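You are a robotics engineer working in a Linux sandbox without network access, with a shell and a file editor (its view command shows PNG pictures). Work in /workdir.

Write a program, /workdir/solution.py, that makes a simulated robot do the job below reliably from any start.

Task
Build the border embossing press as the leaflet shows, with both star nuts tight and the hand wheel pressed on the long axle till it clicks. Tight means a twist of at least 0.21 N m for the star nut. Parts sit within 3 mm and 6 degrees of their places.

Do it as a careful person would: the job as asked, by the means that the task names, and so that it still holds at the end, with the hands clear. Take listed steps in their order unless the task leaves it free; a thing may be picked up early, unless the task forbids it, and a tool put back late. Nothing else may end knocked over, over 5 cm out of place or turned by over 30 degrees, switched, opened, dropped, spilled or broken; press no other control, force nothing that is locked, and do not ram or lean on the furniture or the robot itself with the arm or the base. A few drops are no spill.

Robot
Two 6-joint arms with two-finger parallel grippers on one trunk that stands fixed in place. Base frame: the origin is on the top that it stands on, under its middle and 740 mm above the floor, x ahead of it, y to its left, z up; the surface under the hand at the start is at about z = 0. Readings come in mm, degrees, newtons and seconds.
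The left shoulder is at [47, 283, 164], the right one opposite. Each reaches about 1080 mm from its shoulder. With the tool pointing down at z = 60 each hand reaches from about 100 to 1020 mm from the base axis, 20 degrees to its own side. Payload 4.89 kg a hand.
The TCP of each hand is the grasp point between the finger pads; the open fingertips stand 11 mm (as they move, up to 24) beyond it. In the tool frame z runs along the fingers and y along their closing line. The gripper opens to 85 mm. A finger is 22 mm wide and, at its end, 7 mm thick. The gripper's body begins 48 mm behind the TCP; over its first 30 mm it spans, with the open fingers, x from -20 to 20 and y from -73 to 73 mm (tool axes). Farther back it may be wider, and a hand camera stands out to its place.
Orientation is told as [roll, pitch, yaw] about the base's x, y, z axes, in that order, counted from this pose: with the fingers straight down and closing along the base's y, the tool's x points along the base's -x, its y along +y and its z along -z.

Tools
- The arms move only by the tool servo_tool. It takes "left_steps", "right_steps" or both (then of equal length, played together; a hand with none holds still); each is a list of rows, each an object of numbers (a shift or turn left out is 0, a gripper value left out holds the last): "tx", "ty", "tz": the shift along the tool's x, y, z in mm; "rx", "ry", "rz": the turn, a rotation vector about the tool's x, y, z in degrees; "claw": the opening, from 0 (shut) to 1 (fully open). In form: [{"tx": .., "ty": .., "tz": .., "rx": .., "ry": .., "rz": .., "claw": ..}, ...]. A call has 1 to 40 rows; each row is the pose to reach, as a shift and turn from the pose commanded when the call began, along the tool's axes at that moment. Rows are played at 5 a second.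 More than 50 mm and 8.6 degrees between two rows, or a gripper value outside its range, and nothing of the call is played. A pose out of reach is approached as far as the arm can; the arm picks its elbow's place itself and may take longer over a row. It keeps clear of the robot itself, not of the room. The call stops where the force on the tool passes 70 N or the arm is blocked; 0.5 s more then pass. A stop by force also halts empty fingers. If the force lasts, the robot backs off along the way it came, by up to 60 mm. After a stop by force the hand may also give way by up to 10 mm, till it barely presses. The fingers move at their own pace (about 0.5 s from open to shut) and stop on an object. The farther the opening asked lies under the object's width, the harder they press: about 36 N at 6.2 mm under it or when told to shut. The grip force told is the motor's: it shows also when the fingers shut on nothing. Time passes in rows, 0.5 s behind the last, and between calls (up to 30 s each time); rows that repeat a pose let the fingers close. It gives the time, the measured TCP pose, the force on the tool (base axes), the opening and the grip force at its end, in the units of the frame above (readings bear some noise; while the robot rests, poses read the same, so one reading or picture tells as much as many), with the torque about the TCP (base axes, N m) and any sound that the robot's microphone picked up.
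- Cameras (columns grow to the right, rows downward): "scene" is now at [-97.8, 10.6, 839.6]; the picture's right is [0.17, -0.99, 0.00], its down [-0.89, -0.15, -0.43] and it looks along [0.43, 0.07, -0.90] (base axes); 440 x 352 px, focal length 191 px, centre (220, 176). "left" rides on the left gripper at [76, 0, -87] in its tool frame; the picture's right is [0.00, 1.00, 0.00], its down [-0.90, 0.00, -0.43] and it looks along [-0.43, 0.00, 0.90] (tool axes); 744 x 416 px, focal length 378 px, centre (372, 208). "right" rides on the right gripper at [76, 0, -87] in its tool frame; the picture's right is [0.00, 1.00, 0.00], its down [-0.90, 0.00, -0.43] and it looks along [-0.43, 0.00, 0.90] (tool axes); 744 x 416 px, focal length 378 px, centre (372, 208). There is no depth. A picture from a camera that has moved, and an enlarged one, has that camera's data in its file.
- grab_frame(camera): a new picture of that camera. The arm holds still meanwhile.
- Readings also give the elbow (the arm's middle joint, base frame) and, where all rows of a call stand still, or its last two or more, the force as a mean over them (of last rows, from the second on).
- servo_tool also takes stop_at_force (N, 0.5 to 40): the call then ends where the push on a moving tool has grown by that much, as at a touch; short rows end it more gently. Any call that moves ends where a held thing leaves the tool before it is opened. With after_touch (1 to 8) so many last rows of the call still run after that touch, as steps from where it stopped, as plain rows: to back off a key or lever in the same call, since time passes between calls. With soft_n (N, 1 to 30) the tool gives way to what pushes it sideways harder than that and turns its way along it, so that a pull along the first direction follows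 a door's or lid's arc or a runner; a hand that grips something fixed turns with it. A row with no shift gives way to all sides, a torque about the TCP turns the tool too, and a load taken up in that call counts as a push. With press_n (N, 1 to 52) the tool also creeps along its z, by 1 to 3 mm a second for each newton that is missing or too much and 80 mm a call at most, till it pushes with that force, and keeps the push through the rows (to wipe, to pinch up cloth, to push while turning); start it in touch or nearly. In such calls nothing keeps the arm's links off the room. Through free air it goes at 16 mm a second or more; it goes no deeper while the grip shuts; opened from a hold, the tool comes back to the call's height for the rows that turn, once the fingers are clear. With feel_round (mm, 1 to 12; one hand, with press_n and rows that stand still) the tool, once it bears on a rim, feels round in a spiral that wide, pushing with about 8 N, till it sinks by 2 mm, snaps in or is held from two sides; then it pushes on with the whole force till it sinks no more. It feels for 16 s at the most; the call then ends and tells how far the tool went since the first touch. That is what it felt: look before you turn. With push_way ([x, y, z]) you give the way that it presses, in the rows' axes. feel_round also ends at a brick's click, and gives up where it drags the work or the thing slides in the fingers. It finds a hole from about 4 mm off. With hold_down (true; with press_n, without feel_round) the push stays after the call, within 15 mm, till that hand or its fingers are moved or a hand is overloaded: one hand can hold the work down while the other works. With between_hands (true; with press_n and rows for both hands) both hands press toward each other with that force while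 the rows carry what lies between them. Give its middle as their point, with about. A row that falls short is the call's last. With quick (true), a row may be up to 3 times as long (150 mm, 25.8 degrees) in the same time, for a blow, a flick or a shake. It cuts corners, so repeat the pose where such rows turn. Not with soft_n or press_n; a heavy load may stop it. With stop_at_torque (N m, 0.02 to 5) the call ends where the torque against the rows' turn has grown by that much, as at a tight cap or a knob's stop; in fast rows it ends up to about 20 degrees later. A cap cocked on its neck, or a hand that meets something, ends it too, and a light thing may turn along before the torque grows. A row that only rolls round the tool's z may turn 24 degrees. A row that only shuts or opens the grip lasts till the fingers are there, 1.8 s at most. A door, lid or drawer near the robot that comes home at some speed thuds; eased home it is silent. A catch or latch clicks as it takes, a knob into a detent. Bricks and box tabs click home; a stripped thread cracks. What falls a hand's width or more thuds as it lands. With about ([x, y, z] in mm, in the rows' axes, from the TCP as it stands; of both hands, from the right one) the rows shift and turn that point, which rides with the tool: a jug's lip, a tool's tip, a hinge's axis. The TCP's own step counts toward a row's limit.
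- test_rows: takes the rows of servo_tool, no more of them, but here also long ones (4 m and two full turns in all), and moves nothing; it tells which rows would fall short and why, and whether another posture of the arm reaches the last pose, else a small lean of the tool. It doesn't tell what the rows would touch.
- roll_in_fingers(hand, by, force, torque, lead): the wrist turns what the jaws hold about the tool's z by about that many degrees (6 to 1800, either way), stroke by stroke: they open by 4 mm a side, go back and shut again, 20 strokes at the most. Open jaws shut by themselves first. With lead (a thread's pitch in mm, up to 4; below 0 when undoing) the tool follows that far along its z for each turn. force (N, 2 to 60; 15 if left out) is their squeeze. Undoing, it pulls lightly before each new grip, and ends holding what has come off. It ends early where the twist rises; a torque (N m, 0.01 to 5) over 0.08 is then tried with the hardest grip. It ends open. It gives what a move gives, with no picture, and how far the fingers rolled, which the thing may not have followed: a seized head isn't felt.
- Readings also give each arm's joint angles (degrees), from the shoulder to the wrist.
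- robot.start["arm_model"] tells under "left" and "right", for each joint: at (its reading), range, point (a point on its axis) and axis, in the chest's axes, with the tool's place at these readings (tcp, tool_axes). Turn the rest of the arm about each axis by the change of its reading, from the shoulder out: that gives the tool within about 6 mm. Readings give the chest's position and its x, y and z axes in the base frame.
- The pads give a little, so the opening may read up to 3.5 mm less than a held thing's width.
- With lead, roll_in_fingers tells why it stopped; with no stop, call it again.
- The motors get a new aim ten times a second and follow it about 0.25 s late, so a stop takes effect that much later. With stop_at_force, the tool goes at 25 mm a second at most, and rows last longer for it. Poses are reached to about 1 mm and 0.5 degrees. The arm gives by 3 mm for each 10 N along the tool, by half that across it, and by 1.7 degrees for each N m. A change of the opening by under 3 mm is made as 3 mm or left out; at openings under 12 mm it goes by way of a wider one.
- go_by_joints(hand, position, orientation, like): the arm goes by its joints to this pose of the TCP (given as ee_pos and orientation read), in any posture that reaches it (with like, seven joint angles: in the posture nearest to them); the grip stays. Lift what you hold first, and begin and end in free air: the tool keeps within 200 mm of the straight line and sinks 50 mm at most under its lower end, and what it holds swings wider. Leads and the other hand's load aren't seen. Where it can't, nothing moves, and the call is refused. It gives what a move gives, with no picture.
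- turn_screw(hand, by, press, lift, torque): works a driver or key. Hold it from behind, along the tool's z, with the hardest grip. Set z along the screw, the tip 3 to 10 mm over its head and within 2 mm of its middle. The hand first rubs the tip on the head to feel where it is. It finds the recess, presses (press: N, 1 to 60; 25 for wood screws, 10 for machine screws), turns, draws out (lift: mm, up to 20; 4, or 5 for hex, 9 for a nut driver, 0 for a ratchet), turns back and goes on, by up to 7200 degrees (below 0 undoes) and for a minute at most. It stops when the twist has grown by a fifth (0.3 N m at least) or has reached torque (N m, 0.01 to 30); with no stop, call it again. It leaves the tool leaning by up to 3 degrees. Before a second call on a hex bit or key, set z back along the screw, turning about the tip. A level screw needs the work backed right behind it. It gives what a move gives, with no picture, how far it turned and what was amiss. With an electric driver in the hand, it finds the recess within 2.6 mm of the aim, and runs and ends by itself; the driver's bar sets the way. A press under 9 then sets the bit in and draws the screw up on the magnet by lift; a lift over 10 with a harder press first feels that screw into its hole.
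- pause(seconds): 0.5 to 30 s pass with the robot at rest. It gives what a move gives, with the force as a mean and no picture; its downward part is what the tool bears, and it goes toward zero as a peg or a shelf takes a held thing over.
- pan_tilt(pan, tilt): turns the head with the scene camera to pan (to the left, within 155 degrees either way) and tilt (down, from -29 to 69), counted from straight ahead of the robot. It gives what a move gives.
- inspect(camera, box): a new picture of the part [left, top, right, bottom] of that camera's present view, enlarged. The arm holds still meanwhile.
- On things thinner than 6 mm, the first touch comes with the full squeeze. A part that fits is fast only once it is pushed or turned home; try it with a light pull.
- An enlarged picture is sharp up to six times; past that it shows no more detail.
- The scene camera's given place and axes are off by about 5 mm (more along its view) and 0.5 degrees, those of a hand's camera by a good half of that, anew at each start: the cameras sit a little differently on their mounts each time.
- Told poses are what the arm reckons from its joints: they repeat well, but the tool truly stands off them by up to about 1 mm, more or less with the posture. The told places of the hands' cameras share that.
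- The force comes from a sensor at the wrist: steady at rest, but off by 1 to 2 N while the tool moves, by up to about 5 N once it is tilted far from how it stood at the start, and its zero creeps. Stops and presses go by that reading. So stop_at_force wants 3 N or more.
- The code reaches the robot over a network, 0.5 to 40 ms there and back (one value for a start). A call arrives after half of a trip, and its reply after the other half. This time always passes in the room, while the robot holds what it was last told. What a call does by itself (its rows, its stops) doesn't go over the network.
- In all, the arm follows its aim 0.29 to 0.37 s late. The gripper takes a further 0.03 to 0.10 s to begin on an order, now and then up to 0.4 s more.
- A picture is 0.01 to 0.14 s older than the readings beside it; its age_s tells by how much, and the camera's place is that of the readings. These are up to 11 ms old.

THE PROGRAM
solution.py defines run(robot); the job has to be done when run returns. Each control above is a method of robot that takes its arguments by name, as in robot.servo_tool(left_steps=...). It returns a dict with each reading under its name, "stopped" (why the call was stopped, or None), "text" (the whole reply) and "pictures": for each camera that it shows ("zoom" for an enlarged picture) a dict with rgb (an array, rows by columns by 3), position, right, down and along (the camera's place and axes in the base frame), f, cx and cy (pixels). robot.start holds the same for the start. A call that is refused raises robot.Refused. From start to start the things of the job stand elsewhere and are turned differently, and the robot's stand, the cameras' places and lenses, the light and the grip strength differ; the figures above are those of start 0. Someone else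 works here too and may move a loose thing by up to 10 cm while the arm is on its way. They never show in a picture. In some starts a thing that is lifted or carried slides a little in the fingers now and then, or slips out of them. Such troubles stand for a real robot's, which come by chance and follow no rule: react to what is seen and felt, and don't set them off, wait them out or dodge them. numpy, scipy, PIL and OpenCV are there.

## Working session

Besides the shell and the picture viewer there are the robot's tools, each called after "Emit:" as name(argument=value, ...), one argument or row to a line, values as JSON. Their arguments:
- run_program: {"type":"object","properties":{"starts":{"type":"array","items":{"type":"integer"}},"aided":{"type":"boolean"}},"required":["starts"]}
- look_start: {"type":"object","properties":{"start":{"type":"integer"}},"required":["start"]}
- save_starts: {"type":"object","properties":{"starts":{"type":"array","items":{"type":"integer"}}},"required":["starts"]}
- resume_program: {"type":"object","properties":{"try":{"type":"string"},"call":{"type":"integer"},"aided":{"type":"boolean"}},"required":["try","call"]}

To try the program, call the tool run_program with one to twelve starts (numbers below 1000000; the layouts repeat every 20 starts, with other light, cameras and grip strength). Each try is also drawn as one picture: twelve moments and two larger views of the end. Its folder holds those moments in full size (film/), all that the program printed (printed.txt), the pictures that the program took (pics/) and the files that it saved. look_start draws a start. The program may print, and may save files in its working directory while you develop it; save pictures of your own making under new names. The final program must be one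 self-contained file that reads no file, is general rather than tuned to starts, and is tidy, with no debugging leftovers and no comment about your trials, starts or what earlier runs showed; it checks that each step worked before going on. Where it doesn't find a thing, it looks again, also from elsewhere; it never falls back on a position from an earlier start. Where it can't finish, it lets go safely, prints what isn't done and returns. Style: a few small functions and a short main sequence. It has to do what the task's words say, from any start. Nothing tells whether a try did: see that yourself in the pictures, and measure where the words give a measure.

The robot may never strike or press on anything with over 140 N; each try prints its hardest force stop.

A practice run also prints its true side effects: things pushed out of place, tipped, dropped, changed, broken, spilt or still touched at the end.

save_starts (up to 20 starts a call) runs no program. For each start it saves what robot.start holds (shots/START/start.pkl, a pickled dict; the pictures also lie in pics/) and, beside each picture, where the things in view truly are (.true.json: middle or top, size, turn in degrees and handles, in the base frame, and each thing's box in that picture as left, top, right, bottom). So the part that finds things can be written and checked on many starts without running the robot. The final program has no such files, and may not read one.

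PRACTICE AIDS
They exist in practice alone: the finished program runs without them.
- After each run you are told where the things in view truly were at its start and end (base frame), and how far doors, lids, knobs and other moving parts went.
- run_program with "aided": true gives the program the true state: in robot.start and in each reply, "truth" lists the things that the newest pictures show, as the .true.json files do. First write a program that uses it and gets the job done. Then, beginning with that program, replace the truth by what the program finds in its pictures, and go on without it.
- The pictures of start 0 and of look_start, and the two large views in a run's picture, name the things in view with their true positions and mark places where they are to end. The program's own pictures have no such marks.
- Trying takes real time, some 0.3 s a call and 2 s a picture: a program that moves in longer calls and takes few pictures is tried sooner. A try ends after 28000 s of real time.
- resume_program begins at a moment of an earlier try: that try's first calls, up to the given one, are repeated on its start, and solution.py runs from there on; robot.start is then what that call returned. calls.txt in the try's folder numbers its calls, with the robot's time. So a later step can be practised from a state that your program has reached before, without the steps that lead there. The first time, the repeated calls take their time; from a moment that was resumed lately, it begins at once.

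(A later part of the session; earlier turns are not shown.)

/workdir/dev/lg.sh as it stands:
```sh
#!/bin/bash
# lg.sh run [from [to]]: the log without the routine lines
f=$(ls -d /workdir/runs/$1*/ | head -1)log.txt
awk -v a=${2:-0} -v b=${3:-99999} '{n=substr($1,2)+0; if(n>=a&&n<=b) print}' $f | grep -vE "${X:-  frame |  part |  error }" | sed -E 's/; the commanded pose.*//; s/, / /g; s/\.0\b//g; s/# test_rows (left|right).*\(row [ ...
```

Emit:
run_program(
  starts=[100,102,104,106,108,109,111,112,114,117],
)

```text
start 100: the program ran to its end; ended at 1539 s after 699 calls; force stops 0; side effects: none; picture: runs/039_start100/film.png
truly, at the start (base frame, mm): white block middle [269.0, -58.0, 24.0], turned -64.0 degrees; white block middle [283.0, -160.0, 24.0], turned 161.0 degrees; black block middle [223.0, 291.0, 22.0], turned 176.0 degrees; black block middle [200.0, -195.0, 22.0], turned 129.0 degrees; rubber roller middle [440.0, 256.0, 24.0], turned 180.0 degrees; pattern roller middle [370.0, 265.0, 24.0], turned -180.0 degrees; top plate middle [440.0, -175.0, 21.0], turned -90.0 degrees; feed tray middle [330.0, -286.0, 34.0], turned 6.0 degrees; feed tray middle [300.0, 384.0, 34.0], turned -19.0 degrees; hand wheel middle [251.0, -294.0, 32.0], turned -141.0 degrees; star nut middle [469.0, -44.0, 17.0], turned -40.0 degrees; press leaflet middle [624.0, 102.0, 133.0], turned -91.0 degrees; press frame middle [355.0, 50.0, 70.0], turned -90.0 degrees; blue project board middle [335.0, 50.0, 9.0], turned -90.0 degrees; teal ribbon reel middle [670.0, -450.0, 10.0], turned 90.0 degrees; gold ribbon reel middle [646.0, -554.0, 30.0], turned 90.0 degrees
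truly, at the end (base frame, mm): brass block middle [354.0, 104.0, 47.0], turned -90.0 degrees; white block middle [355.0, -2.0, 70.0], turned 90.0 degrees; black block middle [354.0, 104.0, 98.0], turned -90.0 degrees; black block middle [355.0, -3.0, 98.0], turned 90.0 degrees; rubber roller middle [354.0, 43.0, 55.0], turned 0.0 degrees; pattern roller middle [354.0, 50.0, 85.0], turned 0.0 degrees; top plate middle [355.0, 50.0, 116.0], turned -90.0 degrees; feed tray middle [404.0, 51.0, 52.0], turned 90.0 degrees; feed tray middle [305.0, 51.0, 52.0], turned -90.0 degrees; hand wheel middle [354.0, -26.0, 55.0], turned 0.0 degrees; star nut middle [374.0, 103.0, 128.0], turned -51.0 degrees; star nut middle [335.0, -3.0, 128.0], turned 63.0 degrees; napkin middle [381.0, 611.0, 27.0], its own corners [[279.0, 717.0, 45.0], [317.0, 580.0, 0.0], [472.0, 515.0, 8.0], [531.0, 596.0, 15.0]], 23% lying open; gold ribbon reel middle [646.0, -554.0, 30.0], turned 90.0 degrees; pink ribbon reel middle [650.0, -550.0, 10.0], turned 90.0 degrees; teal ribbon reel middle [670.0, -450.0, 10.0], turned 90.0 degrees
Hitch: the rubber roller has slipped.
Hitch: the white block has slipped.
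Hitch: the top plate has slipped.
The press is built.

start 102: the program ran to its end; ended at 1906 s after 850 calls; force stops 0; side effects: none; picture: runs/039_start102/film.png
truly, at the start (base frame, mm): brass block middle [522.0, 346.0, 11.0], turned 28.0 degrees; brass block middle [448.0, -277.0, 17.0], turned 7.0 degrees; white block middle [193.0, 227.0, 24.0], turned -49.0 degrees; white block middle [198.0, -68.0, 24.0], turned 49.0 degrees; black block middle [265.0, 261.0, 22.0], turned -17.0 degrees; black block middle [195.0, -169.0, 22.0], turned 53.0 degrees; rubber roller middle [440.0, 256.0, 24.0], turned 180.0 degrees; pattern roller middle [370.0, 265.0, 24.0], turned -180.0 degrees; top plate middle [440.0, -175.0, 21.0], turned -90.0 degrees; feed tray middle [356.0, -336.0, 34.0], turned -70.0 degrees; feed tray middle [331.0, 420.0, 34.0], turned 10.0 degrees; hand wheel middle [251.0, -294.0, 32.0], turned -141.0 degrees; star nut middle [425.0, -66.0, 17.0], turned 100.0 degrees; press leaflet middle [621.0, 71.0, 133.0], turned -91.0 degrees; press frame middle [355.0, 50.0, 70.0], turned -90.0 degrees; blue project board middle [335.0, 50.0, 9.0], turned -90.0 degrees
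truly, at the end (base frame, mm): brass block middle [355.0, -3.0, 47.0], turned -90.0 degrees; brass block middle [355.0, 104.0, 47.0], turned 90.0 degrees; white block middle [355.0, 104.0, 70.0], turned -90.0 degrees; white block middle [355.0, -3.0, 70.0], turned 90.0 degrees; black block middle [355.0, 104.0, 98.0], turned -90.0 degrees; black block middle [355.0, -3.0, 98.0], turned 90.0 degrees; rubber roller middle [355.0, 43.0, 55.0], turned 0.0 degrees; pattern roller middle [355.0, 51.0, 85.0], turned 180.0 degrees; top plate middle [355.0, 50.0, 116.0], turned -90.0 degrees; feed tray middle [304.0, 50.0, 52.0], turned -90.0 degrees; feed tray middle [404.0, 51.0, 52.0], turned -90.0 degrees; hand wheel middle [355.0, -26.0, 55.0], turned -180.0 degrees; star nut middle [374.0, 103.0, 128.0], turned 51.0 degrees; star nut middle [335.0, -3.0, 128.0], turned 89.0 degrees; napkin middle [381.0, 611.0, 27.0], its own corners [[279.0, 717.0, 45.0], [317.0, 580.0, 0.0], [472.0, 515.0, 8.0], [531.0, 596.0, 15.0]], 23% lying open; gold ribbon reel middle [646.0, -554.0, 30.0], turned 90.0 degrees
Hitch: the white block has slipped.
Hitch: the black block has slipped.
Hitch: the star nut has slipped.
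Hitch: the hand wheel has slipped.
The press is built.

start 104: the program ran to its end; ended at 2013 s after 969 calls; force stops 0; side effects: none; picture: runs/039_start104/film.png
truly, at the start (base frame, mm): brass block middle [391.0, 375.0, 17.0], turned -172.0 degrees; brass block middle [374.0, -314.0, 17.0], turned 48.0 degrees; white block middle [279.0, -117.0, 24.0], turned 101.0 degrees; white block middle [281.0, -190.0, 24.0], turned -176.0 degrees; black block middle [272.0, 252.0, 22.0], turned 134.0 degrees; black block middle [305.0, -301.0, 22.0], turned 21.0 degrees; rubber roller middle [490.0, 206.0, 24.0], turned 180.0 degrees; pattern roller middle [420.0, 215.0, 24.0], turned -180.0 degrees; top plate middle [490.0, -225.0, 21.0], turned -90.0 degrees; feed tray middle [497.0, -369.0, 34.0], turned 80.0 degrees; feed tray middle [497.0, 333.0, 34.0], turned -115.0 degrees; hand wheel middle [301.0, -344.0, 32.0], turned -141.0 degrees; star nut middle [381.0, -139.0, 17.0], turned 109.0 degrees; star nut middle [388.0, -261.0, 17.0], turned -132.0 degrees; press leaflet middle [677.0, -38.0, 133.0], turned -90.0 degrees; teal ribbon reel middle [720.0, -500.0, 10.0], turned 90.0 degrees
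truly, at the end (base frame, mm): brass block middle [405.0, 54.0, 47.0], turned 90.0 degrees; brass block middle [405.0, -53.0, 47.0], turned 90.0 degrees; white block middle [405.0, 54.0, 70.0], turned 90.0 degrees; white block middle [404.0, -53.0, 70.0], turned 90.0 degrees; black block middle [404.0, 54.0, 98.0], turned 90.0 degrees; rubber roller middle [404.0, -8.0, 55.0], turned 0.0 degrees; pattern roller middle [404.0, 0.0, 85.0], turned 0.0 degrees; top plate middle [404.0, 0.0, 116.0], turned -90.0 degrees; feed tray middle [455.0, 0.0, 52.0], turned 90.0 degrees; feed tray middle [354.0, 0.0, 52.0], turned 90.0 degrees; hand wheel middle [404.0, -77.0, 55.0], turned 180.0 degrees; star nut middle [425.0, 53.0, 128.0], turned 86.0 degrees; star nut middle [385.0, -53.0, 128.0], turned -119.0 degrees; napkin middle [431.0, 561.0, 27.0], its own corners [[329.0, 667.0, 45.0], [367.0, 530.0, 0.0], [522.0, 465.0, 8.0], [581.0, 546.0, 15.0]], 23% lying open; gold ribbon reel middle [696.0, -604.0, 30.0], turned 90.0 degrees; patterned paper pad middle [665.0, 640.0, 5.0], turned -83.0 degrees
Hitch: the brass block has slipped.
Hitch: the brass block has moved.
Hitch: the brass block was not where it had been.
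Hitch: the white block has slipped.
Hitch: the pattern roller has slipped.
Hitch: the feed tray has slipped.
Hitch: the top plate has slipped.
Hitch: the star nut has slipped.
Hitch: the hand wheel has slipped.
The press is built.

start 106: the program ran to its end; ended at 1134 s after 530 calls; force stops 0; side effects: none; picture: runs/039_start106/film.png
truly, at the start (base frame, mm): white block middle [248.0, 215.0, 24.0], turned -106.0 degrees; black block middle [287.0, 339.0, 22.0], turned -126.0 degrees; black block middle [237.0, -399.0, 13.0], turned -140.0 degrees; rubber roller middle [490.0, 256.0, 24.0], turned 180.0 degrees; pattern roller middle [420.0, 265.0, 24.0], turned -180.0 degrees; top plate middle [490.0, -175.0, 21.0], turned -90.0 degrees; feed tray middle [399.0, -307.0, 34.0], turned -170.0 degrees; feed tray middle [495.0, 414.0, 34.0], turned 176.0 degrees; hand wheel middle [301.0, -294.0, 32.0], turned -141.0 degrees; star nut middle [528.0, -76.0, 17.0], turned 168.0 degrees; star nut middle [565.0, -217.0, 13.0], turned -108.0 degrees; press leaflet middle [672.0, 62.0, 133.0], turned -90.0 degrees; press frame middle [405.0, 50.0, 70.0], turned -90.0 degrees; napkin middle [431.0, 611.0, 27.0], its own corners [[329.0, 717.0, 45.0], [367.0, 580.0, 0.0], [522.0, 515.0, 8.0], [581.0, 596.0, 15.0]], 23% lying open; blue project board middle [385.0, 50.0, 9.0], turned -90.0 degrees
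truly, at the end (base frame, mm): brass block middle [405.0, 103.0, 47.0], turned 90.0 degrees; brass block middle [405.0, -3.0, 47.0], turned -90.0 degrees; white block middle [405.0, 103.0, 70.0], turned -90.0 degrees; white block middle [405.0, -3.0, 70.0], turned 90.0 degrees; black block middle [405.0, 103.0, 98.0], turned -90.0 degrees; black block middle [152.0, -357.0, 11.0], turned -1.0 degrees; rubber roller middle [405.0, 40.0, 55.0], turned 0.0 degrees; pattern roller middle [405.0, 50.0, 85.0], turned 180.0 degrees; top plate middle [490.0, -175.0, 21.0], turned -90.0 degrees; feed tray middle [399.0, -307.0, 34.0], turned -170.0 degrees; feed tray middle [495.0, 414.0, 34.0], turned 176.0 degrees; hand wheel middle [301.0, -294.0, 32.0], turned -144.0 degrees; star nut middle [528.0, -76.0, 17.0], turned 168.0 degrees; star nut middle [565.0, -217.0, 13.0], turned -108.0 degrees; napkin middle [431.0, 611.0, 27.0], its own corners [[329.0, 717.0, 45.0], [367.0, 580.0, 0.0], [522.0, 515.0, 8.0], [581.0, 596.0, 15.0]], 23% lying open; gold ribbon reel middle [696.0, -554.0, 30.0], turned 90.0 degrees
Hitch: the brass block has slipped.
Hitch: the brass block has slipped.
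Hitch: the pattern roller has slipped.
Hitch: the black block has slipped.
Hitch: the black block can't be taken as it lies.
Hitch: the black block can't be taken as it lies.
Hitch: the black block can't be taken as it lies.
Hitch: the black block can't be taken as it lies.
Hitch: the black block can't be taken as it lies.
Hitch: the black block can't be taken as it lies.
Hitch: the black block can't be taken as it lies.
Hitch: the black block can't be taken as it lies.
Hitch: the black block can't be taken as it lies.
Hitch: the black block can't be taken as it lies.
Hitch: the black block can't be taken as it lies.
Not done: black block, feed tray, feed tray, top plate, star nut, star nut, hand wheel.

start 108: the program ran to its end; ended at 1916 s after 878 calls; force stops 0; side effects: none; picture: runs/039_start108/film.png
truly, at the start (base frame, mm): brass block middle [350.0, 268.0, 17.0], turned 79.0 degrees; brass block middle [541.0, -207.0, 17.0], turned -51.0 degrees; white block middle [257.0, 346.0, 24.0], turned -118.0 degrees; black block middle [316.0, 452.0, 22.0], turned 29.0 degrees; black block middle [233.0, -94.0, 22.0], turned 23.0 degrees; rubber roller middle [490.0, 356.0, 24.0], turned 180.0 degrees; pattern roller middle [420.0, 365.0, 24.0], turned -180.0 degrees; top plate middle [490.0, -75.0, 21.0], turned -90.0 degrees; feed tray middle [427.0, -237.0, 34.0], turned -54.0 degrees; feed tray middle [379.0, 479.0, 34.0], turned -1.0 degrees; hand wheel middle [301.0, -194.0, 32.0], turned -141.0 degrees; star nut middle [527.0, 120.0, 17.0], turned -60.0 degrees; star nut middle [368.0, -161.0, 17.0], turned 43.0 degrees; press frame middle [405.0, 150.0, 70.0], turned -90.0 degrees; press leaflet middle [671.0, 159.0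, 133.0], turned -89.0 degrees; blue project board middle [385.0, 150.0, 9.0], turned -90.0 degrees
truly, at the end (base frame, mm): brass block middle [405.0, 204.0, 47.0], turned 90.0 degrees; brass block middle [405.0, 97.0, 47.0], turned -90.0 degrees; white block middle [405.0, 204.0, 70.0], turned -90.0 degrees; white block middle [405.0, 97.0, 70.0], turned 90.0 degrees; black block middle [405.0, 204.0, 98.0], turned -90.0 degrees; black block middle [404.0, 97.0, 98.0], turned 90.0 degrees; rubber roller middle [405.0, 143.0, 55.0], turned 0.0 degrees; pattern roller middle [405.0, 150.0, 85.0], turned 180.0 degrees; top plate middle [404.0, 150.0, 116.0], turned -90.0 degrees; feed tray middle [355.0, 150.0, 52.0], turned -90.0 degrees; feed tray middle [455.0, 150.0, 52.0], turned -90.0 degrees; hand wheel middle [404.0, 74.0, 55.0], turned 180.0 degrees; star nut middle [424.0, 203.0, 128.0], turned -59.0 degrees; star nut middle [385.0, 97.0, 128.0], turned 77.0 degrees; napkin middle [431.0, 711.0, 27.0], its own corners [[329.0, 817.0, 45.0], [367.0, 680.0, 0.0], [522.0, 615.0, 8.0], [581.0, 696.0, 15.0]], 23% lying open; gold ribbon reel middle [696.0, -454.0, 30.0], turned 90.0 degrees
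Hitch: the white block has slipped.
Hitch: the white block has slipped.
Hitch: the black block has slipped.
Hitch: the black block has slipped.
Hitch: the feed tray has slipped.
Hitch: the star nut has slipped.
Hitch: the hand wheel has slipped.
Hitch: the hand wheel has slipped.
The press is built.

start 109: the program ran to its end; ended at 2223 s after 992 calls; force stops 0; side effects: none; picture: runs/039_start109/film.png
truly, at the start (base frame, mm): brass block middle [538.0, 384.0, 17.0], turned -57.0 degrees; brass block middle [340.0, -85.0, 17.0], turned -87.0 degrees; white block middle [232.0, 165.0, 24.0], turned -102.0 degrees; white block middle [181.0, -66.0, 15.0], turned -90.0 degrees; black block middle [320.0, 296.0, 22.0], turned 6.0 degrees; black block middle [230.0, -182.0, 22.0], turned -49.0 degrees; rubber roller middle [490.0, 256.0, 24.0], turned 180.0 degrees; pattern roller middle [420.0, 265.0, 24.0], turned -180.0 degrees; top plate middle [490.0, -175.0, 21.0], turned -90.0 degrees; feed tray middle [523.0, -379.0, 21.0], turned 40.0 degrees; feed tray middle [424.0, 457.0, 30.0], turned 52.0 degrees; hand wheel middle [301.0, -294.0, 32.0], turned -141.0 degrees; star nut middle [392.0, -80.0, 17.0], turned -4.0 degrees; star nut middle [384.0, -230.0, 17.0], turned -166.0 degrees; press leaflet middle [669.0, 68.0, 133.0], turned -91.0 degrees; press frame middle [405.0, 50.0, 70.0], turned -90.0 degrees
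truly, at the end (base frame, mm): brass block middle [405.0, 104.0, 47.0], turned -90.0 degrees; brass block middle [405.0, -3.0, 47.0], turned 90.0 degrees; white block middle [404.0, 104.0, 70.0], turned -90.0 degrees; white block middle [405.0, -2.0, 70.0], turned -90.0 degrees; black block middle [405.0, 104.0, 98.0], turned 90.0 degrees; black block middle [405.0, -2.0, 98.0], turned -90.0 degrees; rubber roller middle [404.0, 43.0, 55.0], turned 0.0 degrees; pattern roller middle [405.0, 50.0, 85.0], turned 0.0 degrees; top plate middle [405.0, 51.0, 116.0], turned -90.0 degrees; feed tray middle [354.0, 50.0, 52.0], turned -90.0 degrees; feed tray middle [454.0, 50.0, 52.0], turned 90.0 degrees; hand wheel middle [405.0, -26.0, 55.0], turned 180.0 degrees; star nut middle [424.0, 104.0, 128.0], turned -28.0 degrees; star nut middle [385.0, -3.0, 128.0], turned 164.0 degrees; napkin middle [431.0, 611.0, 27.0], its own corners [[329.0, 717.0, 45.0], [367.0, 580.0, 0.0], [522.0, 515.0, 8.0], [581.0, 596.0, 15.0]], 23% lying open; gold ribbon reel middle [696.0, -554.0, 30.0], turned 90.0 degrees
Hitch: the brass block has slipped.
Hitch: the white block has slipped.
Hitch: the white block has slipped.
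Hitch: the black block has slipped.
Hitch: the feed tray has slipped.
Hitch: the top plate has slipped.
Hitch: the star nut has slipped.
The press is built.

start 111: the program ran to its end; ended at 2178 s after 987 calls; force stops 0; side effects: none; picture: runs/039_start111/film.png
truly, at the start (base frame, mm): brass block middle [480.0, 429.0, 17.0], turned 163.0 degrees; brass block middle [340.0, -35.0, 17.0], turned -87.0 degrees; white block middle [336.0, 248.0, 24.0], turned 25.0 degrees; white block middle [268.0, -41.0, 24.0], turned 50.0 degrees; black block middle [279.0, 328.0, 22.0], turned 81.0 degrees; black block middle [176.0, -315.0, 13.0], turned -69.0 degrees; rubber roller middle [490.0, 306.0, 24.0], turned 180.0 degrees; pattern roller middle [420.0, 315.0, 24.0], turned -180.0 degrees; top plate middle [490.0, -125.0, 21.0], turned -90.0 degrees; feed tray middle [537.0, -270.0, 34.0], turned -95.0 degrees; feed tray middle [423.0, 545.0, 24.0], turned 97.0 degrees; hand wheel middle [301.0, -244.0, 32.0], turned -141.0 degrees; star nut middle [407.0, -90.0, 17.0], turned -90.0 degrees; star nut middle [357.0, -104.0, 17.0], turned -109.0 degrees; press leaflet middle [677.0, 139.0, 133.0], turned -90.0 degrees; press frame middle [405.0, 100.0, 70.0], turned -90.0 degrees
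truly, at the end (base frame, mm): brass block middle [405.0, 154.0, 47.0], turned -90.0 degrees; white block middle [405.0, 47.0, 70.0], turned 90.0 degrees; white block middle [405.0, 154.0, 70.0], turned 90.0 degrees; black block middle [405.0, 47.0, 98.0], turned 90.0 degrees; rubber roller middle [406.0, 92.0, 55.0], turned -180.0 degrees; pattern roller middle [405.0, 101.0, 85.0], turned 0.0 degrees; top plate middle [405.0, 100.0, 116.0], turned -90.0 degrees; feed tray middle [455.0, 100.0, 52.0], turned -90.0 degrees; feed tray middle [354.0, 100.0, 52.0], turned -90.0 degrees; hand wheel middle [406.0, 23.0, 55.0], turned -180.0 degrees; star nut middle [425.0, 153.0, 128.0], turned -99.0 degrees; star nut middle [385.0, 47.0, 128.0], turned 154.0 degrees; napkin middle [431.0, 661.0, 27.0], its own corners [[329.0, 767.0, 44.0], [367.0, 630.0, 0.0], [522.0, 565.0, 8.0], [581.0, 646.0, 15.0]], 23% lying open; gold ribbon reel middle [696.0, -504.0, 30.0], turned 90.0 degrees; pink ribbon reel middle [700.0, -500.0, 10.0], turned 90.0 degrees
Hitch: the brass block has slipped.
Hitch: the white block has moved.
Hitch: the white block has slipped.
Hitch: the pattern roller has slipped.
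Hitch: the top plate has slipped.
Hitch: the star nut has slipped.
The press is built.

start 112: the program ran to its end; ended at 1581 s after 732 calls; force stops 0; side effects: none; picture: runs/039_start112/film.png
truly, at the start (base frame, mm): brass block middle [340.0, 185.0, 17.0], turned -93.0 degrees; brass block middle [554.0, -285.0, 16.0], turned 136.0 degrees; white block middle [332.0, 393.0, 24.0], turned 117.0 degrees; white block middle [248.0, -122.0, 24.0], turned -67.0 degrees; black block middle [263.0, 280.0, 22.0], turned 39.0 degrees; black block middle [285.0, -204.0, 22.0], turned 151.0 degrees; rubber roller middle [490.0, 256.0, 24.0], turned 180.0 degrees; pattern roller middle [420.0, 265.0, 24.0], turned -180.0 degrees; top plate middle [490.0, -175.0, 21.0], turned -90.0 degrees; feed tray middle [460.0, -338.0, 34.0], turned -74.0 degrees; feed tray middle [412.0, 429.0, 34.0], turned -90.0 degrees; hand wheel middle [301.0, -294.0, 32.0], turned -141.0 degrees; star nut middle [373.0, -153.0, 17.0], turned -135.0 degrees; star nut middle [363.0, -327.0, 17.0], turned -105.0 degrees; press leaflet middle [678.0, 13.0, 133.0], turned -90.0 degrees; teal ribbon reel middle [720.0, -450.0, 10.0], turned 90.0 degrees
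truly, at the end (base frame, mm): brass block middle [405.0, 104.0, 47.0], turned -90.0 degrees; white block middle [404.0, -3.0, 70.0], turned 90.0 degrees; white block middle [405.0, 104.0, 70.0], turned -90.0 degrees; black block middle [404.0, 103.0, 98.0], turned 90.0 degrees; black block middle [405.0, -3.0, 98.0], turned 90.0 degrees; rubber roller middle [405.0, 42.0, 55.0], turned 0.0 degrees; pattern roller middle [405.0, 50.0, 85.0], turned 0.0 degrees; top plate middle [405.0, 50.0, 116.0], turned -90.0 degrees; feed tray middle [354.0, 50.0, 52.0], turned -90.0 degrees; feed tray middle [455.0, 51.0, 52.0], turned -90.0 degrees; hand wheel middle [404.0, -27.0, 55.0], turned 179.0 degrees; star nut middle [425.0, 103.0, 128.0], turned -144.0 degrees; star nut middle [385.0, -3.0, 128.0], turned -95.0 degrees; napkin middle [431.0, 611.0, 27.0], its own corners [[329.0, 717.0, 45.0], [367.0, 580.0, 0.0], [522.0, 515.0, 8.0], [581.0, 596.0, 15.0]], 23% lying open; gold ribbon reel middle [696.0, -554.0, 30.0], turned 90.0 degrees; pink ribbon reel middle [700.0, -550.0, 10.0], turned 90.0 degrees
Hitch: the brass block has slipped.
Hitch: the rubber roller has slipped.
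Hitch: the hand wheel has slipped.
Hitch: the hand wheel has slipped.
The press is built.

start 114: the program ran to its end; ended at 2109 s after 948 calls; force stops 0; side effects: press bridge was dropped, not set down; press rubber was dropped, not set down; press pattern was dropped, not set down; picture: runs/039_start114/film.png
truly, at the start (base frame, mm): brass block middle [350.0, -31.0, 17.0], turned -143.0 degrees; brass block middle [563.0, -153.0, 13.0], turned -128.0 degrees; white block middle [201.0, 259.0, 15.0], turned 155.0 degrees; white block middle [255.0, -47.0, 24.0], turned -134.0 degrees; black block middle [316.0, 405.0, 22.0], turned 112.0 degrees; black block middle [219.0, -345.0, 13.0], turned 105.0 degrees; rubber roller middle [490.0, 306.0, 24.0], turned 180.0 degrees; pattern roller middle [420.0, 315.0, 24.0], turned -180.0 degrees; top plate middle [490.0, -125.0, 21.0], turned -90.0 degrees; feed tray middle [449.0, -287.0, 34.0], turned -17.0 degrees; feed tray middle [535.0, 545.0, 24.0], turned -94.0 degrees; hand wheel middle [301.0, -244.0, 32.0], turned -141.0 degrees; star nut middle [418.0, -57.0, 17.0], turned -132.0 degrees; star nut middle [361.0, -187.0, 17.0], turned -121.0 degrees; press leaflet middle [683.0, 96.0, 133.0], turned -90.0 degrees; press frame middle [405.0, 100.0, 70.0], turned -90.0 degrees
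truly, at the end (base frame, mm): brass block middle [405.0, 154.0, 47.0], turned -90.0 degrees; white block middle [404.0, 154.0, 70.0], turned -90.0 degrees; white block middle [405.0, 47.0, 70.0], turned 90.0 degrees; black block middle [405.0, 154.0, 98.0], turned 90.0 degrees; black block middle [405.0, 48.0, 98.0], turned -90.0 degrees; rubber roller middle [404.0, 93.0, 55.0], turned 0.0 degrees; pattern roller middle [405.0, 100.0, 85.0], turned -180.0 degrees; top plate middle [405.0, 101.0, 116.0], turned -90.0 degrees; feed tray middle [455.0, 100.0, 52.0], turned -90.0 degrees; feed tray middle [354.0, 100.0, 52.0], turned -90.0 degrees; hand wheel middle [404.0, 24.0, 55.0], turned 180.0 degrees; star nut middle [424.0, 153.0, 128.0], turned -151.0 degrees; star nut middle [385.0, 47.0, 128.0], turned -111.0 degrees; napkin middle [431.0, 660.0, 27.0], its own corners [[329.0, 767.0, 45.0], [367.0, 629.0, 0.0], [523.0, 564.0, 6.0], [581.0, 646.0, 15.0]], 23% lying open; gold ribbon reel middle [696.0, -504.0, 30.0], turned 90.0 degrees; pink ribbon reel middle [700.0, -500.0, 10.0], turned 90.0 degrees
Hitch: the rubber roller has slipped.
Hitch: the white block has slipped.
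Hitch: the white block has slipped.
Hitch: the pattern roller has slipped.
Hitch: the feed tray has slipped.
Hitch: the feed tray has moved.
Hitch: the feed tray was not where it had been.
Hitch: the top plate has slipped.
The press is built.

start 117: the program ran to its end; ended at 2003 s after 900 calls; force stops 0; side effects: none; picture: runs/039_start117/film.png
truly, at the start (base frame, mm): brass block middle [340.0, 185.0, 17.0], turned -93.0 degrees; white block middle [288.0, 160.0, 24.0], turned -167.0 degrees; white block middle [197.0, -139.0, 11.0], turned 153.0 degrees; black block middle [241.0, 291.0, 22.0], turned 31.0 degrees; rubber roller middle [490.0, 256.0, 24.0], turned 180.0 degrees; pattern roller middle [420.0, 265.0, 24.0], turned -180.0 degrees; top plate middle [490.0, -175.0, 21.0], turned -90.0 degrees; feed tray middle [546.0, -306.0, 34.0], turned -4.0 degrees; feed tray middle [461.0, 485.0, 24.0], turned 93.0 degrees; hand wheel middle [301.0, -294.0, 32.0], turned -141.0 degrees; teal ribbon reel middle [720.0, -450.0, 10.0], turned 90.0 degrees; gold ribbon reel middle [696.0, -554.0, 30.0], turned 90.0 degrees; pink ribbon reel middle [700.0, -550.0, 10.0], turned 90.0 degrees; press leaflet middle [672.0, -13.0, 133.0], turned -93.0 degrees; press frame middle [405.0, 50.0, 70.0], turned -90.0 degrees; blue project board middle [385.0, 50.0, 9.0], turned -90.0 degrees
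truly, at the end (base frame, mm): brass block middle [405.0, 104.0, 47.0], turned -90.0 degrees; white block middle [404.0, 104.0, 70.0], turned -90.0 degrees; white block middle [405.0, -2.0, 70.0], turned 90.0 degrees; black block middle [405.0, 103.0, 98.0], turned 90.0 degrees; black block middle [405.0, -3.0, 98.0], turned 90.0 degrees; rubber roller middle [404.0, 43.0, 55.0], turned 0.0 degrees; pattern roller middle [405.0, 51.0, 85.0], turned -180.0 degrees; top plate middle [405.0, 51.0, 116.0], turned -90.0 degrees; feed tray middle [455.0, 50.0, 52.0], turned -90.0 degrees; feed tray middle [355.0, 50.0, 52.0], turned 90.0 degrees; hand wheel middle [405.0, -26.0, 55.0], turned 0.0 degrees; star nut middle [385.0, -3.0, 128.0], turned -156.0 degrees; star nut middle [425.0, 103.0, 128.0], turned -170.0 degrees; napkin middle [431.0, 611.0, 27.0], its own corners [[329.0, 717.0, 44.0], [367.0, 580.0, 0.0], [522.0, 515.0, 8.0], [581.0, 596.0, 15.0]], 23% lying open; gold ribbon reel middle [696.0, -554.0, 30.0], turned 90.0 degrees; pink ribbon reel middle [700.0, -550.0, 10.0], turned 90.0 degrees
Hitch: the rubber roller has slipped.
Hitch: the white block has slipped.
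Hitch: the pattern roller has slipped.
Hitch: the black block has slipped.
Hitch: the feed tray has slipped.
Hitch: the star nut has slipped.
Hitch: the star nut has slipped.
The press is built.
```

```bash
cd /workdir; for r in runs/039_start*; do echo "$r $(grep DROP $r/log.txt | sed -E 's/.*DROP ([a-z]+) [a-z]+ \[.*, ([0-9]+)\.[0-9]\]/\1 \2/' | tr '\n' ',') real: $(grep -B2 "left the tool" $r/log.txt | grep -c "left the tool")"; done; W=150 dev/lg.sh 039_start114 | grep -E "DROP|heard|check (rubber|pattern|top)| in \[" | cut -c1-110 | head -50
```

```text
runs/039_start100 rubber 104,white 127,top 62, real: 1
runs/039_start102 white 191,black 189,feed 57,star 147,hand 44, real: 0
runs/039_start104 brass 57,white 121,white 65,pattern 194,black 120,feed 138,top 131,star 135,hand 46, real: 0
runs/039_start106 brass 134,brass 57,white 122,pattern 193,black 93, real: 0
runs/039_start108 white 65,white 191,feed 185,star 147,hand 65, real: 3
runs/039_start109 brass 141,white 111,white 122,black 119,feed 196,top 150,star 145, real: 0
runs/039_start111 brass 115,white 142,pattern 192,top 143,star 135, real: 0
runs/039_start112 brass 57,rubber 85,hand 45, real: 1
runs/039_start114 rubber 140,white 117,white 166,pattern 192,feed 56,feed 62,top 150, real: 0
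runs/039_start117 rubber 67,white 122,pattern 97,black 120,feed 63,star 135,star 42, real: 0
[113] in [0 0 0] [-0.1 -0.4 -0.4 0.1 -0 -0.3] [0.2 0.2 1.1]
[147] in [0 0 0] [-0.4 0.1 -0.4 0.2 -0.1 0.1] [-1 0.4 0.3]
[169]   # servo_tool heard: thud
[169] DROP rubber roller [-1.2 0.6 140.2]
[201] check rubber roller [-0.2 0.5 -0.4 -0.4 0 0.1] True
[217]   # servo_tool heard: thud
[217] DROP white block [-80.5 96.3 117.6]
[275] in [0 1 0] [0.1 0.1 39 -0.3 0.2 -0.2] [0 0.4 -0.1]
[304] DROP white block [-0.3 -53.7 166.8]
[377] in [-0 -1 -0] [0.4 -0.6 -0.6 -0.1 0.2 0.1] [-0.5 1.2 1]
[399]   # servo_tool heard: thud
[399] DROP pattern roller [14 198.7 192.4]
[456] in [0 0 0] [0 -0.3 -0.2 0.1 0.4 -0.2] [-0.5 0.8 -1.9]
[460] check pattern roller [0.4 -0.7 -0.9 0.4 -0 -0] True
[491] in [0 1 0] [0.5 0 -0.5 0.1 -0.2 0] [-0.6 0.4 1.5]
[526] in [-0 -1 -0] [-0.2 -0.2 7.8 0.1 -0 0] [1.5 1.4 -0.1]
[560] DROP feed tray [49.3 0.1 56.2]
[574] in [0 0 0] [0.5 -0.1 -0.3 -0.1 0.2 -0.1] [0.5 1 0.3]
[597] DROP feed tray [37.5 303.4 62.6]
[713] in [0 0 0] [-0.6 0.2 -0.1 -0.2 0.1 0] [-0.3 1.3 1]
[735]   # servo_tool heard: thud
[735] DROP top plate [60 -160.4 150.3]
[791] in [0 0 0] [0.5 0.6 0.1 -0.2 0.1 0.1] [0 0.4 0.4]
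[795] check top plate [0.4 0.7 -0.1 -0.1 0 0.1] True
[828] in [0 0 0] [0.1 0.1 -1.2 0 -0 -5.4] [-0.1 0.8 1.7]
[874] in [0 0 0] [-0 0.3 -0.5 -0.1 0.3 0] [0.4 0.3 0]
[921] in [0 0 0] [0.2 -0.1 -0.3 -0.2 0.7 0] [0.3 -0.4 0.6]
[924]   # servo_tool heard: snap
```

```bash
cd /workdir; W=150 dev/lg.sh 039_start106 395 480 | grep -v review | head -24; ls runs/039_start106/views*|tr '\n' ' '
```

```text
[398] in [0 0 0] [0.3 0.6 0.1 -0 -0.1 -0.2] [-0.1 0.8 -0.7]
[402] check pattern roller [0.7 0 -1.2 0.6 0 -0] True
[402] SAVED 6 real 1179 cpu 215
[410] examined black block 2 0.89 [1.2 -0.6 -1.4]
[413] hover left 21 [5.5 0 20.6] [5 14 -36] 37 [0.1 0.1 0 -0.1 0.3 -0] 0.92
[415] down [-0.4 0.1 0.3 0.3 -0.1 -0.1] [0.4 1.1 2.2] None
[417] shut 20.8 [0 1.1 2.4]
[436] in [-0 1 0] [0.2 0.2 23.2 -0.1 -0.2 -0.1] [-0.1 0 0.4]
[440]   # servo_tool the left tool went since the first touch: [-0.6 -1 0] / stopped in row 2 (left hand): it sank and bears again or is held from two
[441] in 0 [0.2 -0.5 -0.4 0.5 -0.3 -0] [0 1.5 2.1]
[445] check black block [0.1 -0.3 -0.8 0.1 0.1 -0.1] True
[445] SAVED 7 real 1262 cpu 226
[454] examined black block 2 0.91 [0.3 -0.2 -0.5]
[457] hover right 34 [0 -9 15.7] [-36 -13 -136] 50 [-0.3 0.3 0.6 0.3 0.1 0.1] 0.98
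[459] down [0.4 -0.5 0.6 -0.4 -0.2 -0.2] [2.4 0.1 0.1] None
[461] shut 34.1 [2.3 -0.1 -0.1]
[464] DROP black block [-111.2 -332 93]
[465] PRINT Hitch: the black block has slipped.
[466] missing ['black block']
[475] found black block 0.8 [151.8 -357.8 11] [51 -89 -91]
[480] examined black block 1 0.97 [0.1 0.2 -1.1]
[480] PRINT Hitch: the black block can't be taken as it lies.
runs/039_start106/views_119.pkl runs/039_start106/views_128.pkl runs/039_start106/views_145.pkl runs/039_start106/views_178.pkl runs/039_start106/views_354.pkl runs/039_start106/views_366.pkl runs/039_start106/views_475.pkl runs/039_start106/views_66.pkl 
```

```bash
cd /workdir; ls runs/039_start114 | grep -vE "^k[0-9]|state_|views_"; grep -l "dropped, not" runs/*/*.txt runs/*/*.json 2>/dev/null; grep -h DROP runs/032_start72/log.txt runs/032_start79/log.txt | cut -c1-70; W=170 dev/lg.sh 039_start114 395 470 | grep -v "review\|examined\|hover\|down \[" | head -20; W=170 dev/lg.sh 039_start114 733 796 | grep -v "review\|examined\|hover\|down \[" | head -20
```

```text
calls.txt
film
film.png
log.txt
pics
printed.txt
solution.py
[131] DROP brass block [148.9, -335.6, 55.9]
[204] DROP rubber roller [0.2, 0.1, 67.5]
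[289] DROP white block [0.8, -53.6, 142.6]
[218] DROP rubber roller [0.9, -0.4, 140.2]
[277] DROP white block [-125.1, -111.0, 63.2]
[357] DROP white block [0.8, -53.2, 142.1]
[555] DROP feed tray [-57.3, 306.8, 63.2]
[760] DROP hand wheel [0.3, -98.2, 45.3]
[396] shut 28.7 [-1.5 0.7 3.9]
[399]   # servo_tool heard: thud
[399] DROP pattern roller [14 198.7 192.4]
[400] PRINT Hitch: the pattern roller has slipped.
[401] missing ['pattern roller']
[416] doubt [421 296.6 24.3] ['pattern roller'] 0.68
[416] found pattern roller 0.68 [421.5 296.6 24.3] [3 -8 9]
[428] frame [0.2 0.2 0.2 0 -0.1 0] [0.79 5935.41] [0.75 5948.63]
[441] shut 28.7 [-0.7 0.7 1]
[456] in [0 0 0] [0 -0.3 -0.2 0.1 0.4 -0.2] [-0.5 0.8 -1.9]
[460] check pattern roller [0.4 -0.7 -0.9 0.4 -0 -0] True
[460] SAVED 6 real 1331 cpu 241
[735]   # servo_tool heard: thud
[735] DROP top plate [60 -160.4 150.3]
[736] PRINT Hitch: the top plate has slipped.
[737] missing ['top plate']
[751] found top plate 0.84 [488.6 -125 21.7] [-0 -1 -1]
[764] frame [0.2 -0.2 -0 -0.2 0 0.1] [0.74 2492.75] [0.7 2489.98]
[777] shut 58 [0 0.9 0.1]
[791] in [0 0 0] [0.5 0.6 0.1 -0.2 0.1 0.1] [0 0.4 0.4]
[795] check top plate [0.4 0.7 -0.1 -0.1 0 0.1] True
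[795] SAVED 11 real 2096 cpu 447
```

```bash
cd /workdir; ls; wc -l src/*.py; cat dev/build.sh; cat src/10_base.py src/20_solid.py
```

```text
__pycache__
dev
pics
runs
shots
solution.py
src
start0
tab.py
view
    84 src/10_base.py
    91 src/20_solid.py
   108 src/25_parts.py
   145 src/30_fit.py
   156 src/35_search.py
   224 src/40_arm.py
   328 src/50_bench.py
   276 src/60_plan.py
   181 src/70_shop.py
   405 src/80_build.py
  1998 total
#!/bin/bash
# build.sh [state.pkl]: dev build (optionally resuming); build.sh final: strips the dev lines
cd /workdir
if [ "$1" = final ]; then cat src/*.py | grep -vE '^\s*(note|keep|dump)\(|# dev$' | sed 's/builder.bench or attempt/attempt/' > solution.py
else cat src/*.py dev/dbg.py > solution.py; [ -n "$1" ] && echo "RESUME='/workdir/$1'" >> solution.py; fi
python3 -m py_compile solution.py && wc -l solution.py
"""Builds the border embossing press with two arms and their hand cameras.

Lengths are in mm, angles in degrees, and a pose is a 4 x 4 matrix in the base frame.
"""
import collections
import functools
import heapq
import itertools
from typing import NamedTuple

import cv2
import numpy as np
from scipy.optimize import least_squares
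from scipy.spatial import ConvexHull, KDTree
from scipy.spatial.transform import Rotation

X, Y, Z = np.eye(3)


class Trouble(Exception):
    """A step did not go as planned."""


# ---------------------------------------------------------------- poses

def unit(v):
    v = np.asarray(v, float)
    return v / (np.linalg.norm(v, axis=-1, keepdims=True) + 1e-12)


def turn(vector):
    """The rotation matrix of a rotation vector."""
    return cv2.Rodrigues(np.radians(np.asarray(vector, float)))[0]


def turn_vector(rotation):
    return Rotation.from_matrix(rotation).as_rotvec(degrees=True)


def angle(a, b):
    return np.degrees(np.arccos(np.clip(unit(a) @ unit(b), -1, 1)))


def swing(a, b):
    """The least rotation that takes direction a to direction b."""
    axis = np.cross(unit(a), unit(b))
    if np.linalg.norm(axis) < 1e-6:
        axis = np.cross(a, X if abs(unit(a)[0]) < 0.9 else Y)
    return turn(unit(axis) * angle(a, b))


def from_line(points, a, b):
    """The least distance of the points from the stretch between a and b."""
    along = np.clip((points - a) @ (b - a) / ((b - a) @ (b - a)), 0, 1)
    return np.linalg.norm(points - a - along[:, None] * (b - a), axis=1).min()


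def pose(position=(0, 0, 0), rotation=np.eye(3)):
    result = np.eye(4)
    result[:3, :3], result[:3, 3] = rotation, position
    return result


def inv(p):
    return pose(-p[:3, :3].T @ p[:3, 3], p[:3, :3].T)


def apply(p, points):
    return np.asarray(points, float) @ p[:3, :3].T + p[:3, 3]


def shifted(p, by):
    return pose(p[:3, 3] + by, p[:3, :3])


def difference(a, b):
    """The shift and the turn (base axes) that lead from pose a to pose b."""
    return np.r_[b[:3, 3] - a[:3, 3], turn_vector(b[:3, :3] @ a[:3, :3].T)]


def nudged(p, by):
    return pose(p[:3, 3] + by[:3], turn(by[3:]) @ p[:3, :3])


# ---------------------------------------------------------------- shapes

class Solid:
    """A shape made of convex pieces, with sample points along its edges and printed or drilled marks."""

    def __init__(self, pieces, marks=(), step=1.5):
        self.pieces = [np.asarray(piece, float) for piece in pieces]
        hulls = [ConvexHull(piece) for piece in self.pieces]
        self.planes = [np.unique(hull.equations.round(5), axis=0) for hull in hulls]
        self.corners = np.vstack(self.pieces)
        self.radius = np.linalg.norm(self.corners, axis=1).max()
        self.bounds = self.corners.min(axis=0), self.corners.max(axis=0)
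        self.step = step
        self.lines = [line for hull in hulls for line in self.hull_edges(hull)]
        self.lines += [(a, b, n, n) for ring, n in marks for a, b in zip(ring, np.roll(ring, 1, 0))]

    @staticmethod
    def hull_edges(hull):
        for i, neighbours in enumerate(hull.neighbors):
            for k, j in enumerate(neighbours):
                n1, n2 = hull.equations[i, :3], hull.equations[j, :3]
                if j > i and n1 @ n2 < 0.9999:
                    a, b = hull.points[np.delete(hull.simplices[i], k)]
                    yield a, b, n1, n2

    def edges(self):
        """Points on the outer edges: place, direction, both face normals, length, and whether sharp."""
        rows = []
        for a, b, n1, n2 in self.lines:
            length = np.linalg.norm(b - a)
            count = max(1, round(length / self.step))
            rows += [np.r_[a + (b - a) * (i + 0.5) / count, (b - a) / length, n1, n2, length / count]
                     for i in range(count)]
        point, along, n1, n2, length = np.split(np.array(rows), [3, 6, 9, 12], axis=1)
        bend = np.sum(n1 * n2, axis=1, keepdims=True)
        beyond = [point + 0.2 * unit(a - b * bend) - 0.02 * b for a, b in ((n1, n2), (n2, n1))]
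        outer = (bend[:, 0] > 0.9999) | ((self.clearance(beyond[0]) > 0) & (self.clearance(beyond[1]) > 0))
        sharp = (bend[:, 0] < 0.8) | (bend[:, 0] > 0.9999)
        return [v[outer] for v in (point, along, n1, n2, length[:, 0], sharp)]

    def inside(self):
        """Points spread through the shape."""
        points = box(*(np.linspace(low, high, 14)[1:-1] for low, high in zip(*self.bounds)))
        return points[self.clearance(points) < 0]

    def clearance(self, points):
        """A lower bound of each point's distance from the shape; negative inside."""
        return np.min([(points @ e[:, :3].T + e[:, 3]).max(axis=1) for e in self.planes], axis=0)

    def nearest(self, points, enough):
        """The clearance of the nearest of many points, up to enough."""
        points = points[np.all((points > self.bounds[0] - enough) & (points < self.bounds[1] + enough), axis=1)]
        return min(enough, self.clearance(points).min()) if len(points) else enough

    def hides(self, points, eye):
        """Which of the points this shape hides from the eye."""
        behind = np.zeros(len(points), bool)
        for e in self.planes:
            near, far = points @ e[:, :3].T + e[:, 3] + 0.02, e[:, :3] @ eye + e[:, 3] + 0.02
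            cut = near / (near - far + 1e-12)
            enter = np.where(near > far, cut, 0).max(axis=1).clip(0)
            leave = np.where(near > far, 1, cut).min(axis=1)
            behind |= enter < leave
        return behind


def hidden(points, eye, things):
    """Which of the points the things, as (solid, pose), hide from the eye."""
    return np.any([solid.hides(apply(inv(place), points), apply(inv(place), eye)) for solid, place in things], axis=0)


def box(xs, ys, zs):
    return np.array(list(itertools.product(xs, ys, zs)), float)


def both(value):
    return -value, value


def circle(radius, centre=(0, 0, 0), axis=Z, sides=24):
    a = np.arange(sides) * 2 * np.pi / sides
    return radius * np.c_[np.cos(a), np.sin(a), 0 * a] @ swing(Z, axis).T + centre


def cylinder(radius, start, end, sides=24):
    axis = np.subtract(end, start)
    return np.vstack([circle(radius, centre, axis, sides) for centre in (start, end)])
```

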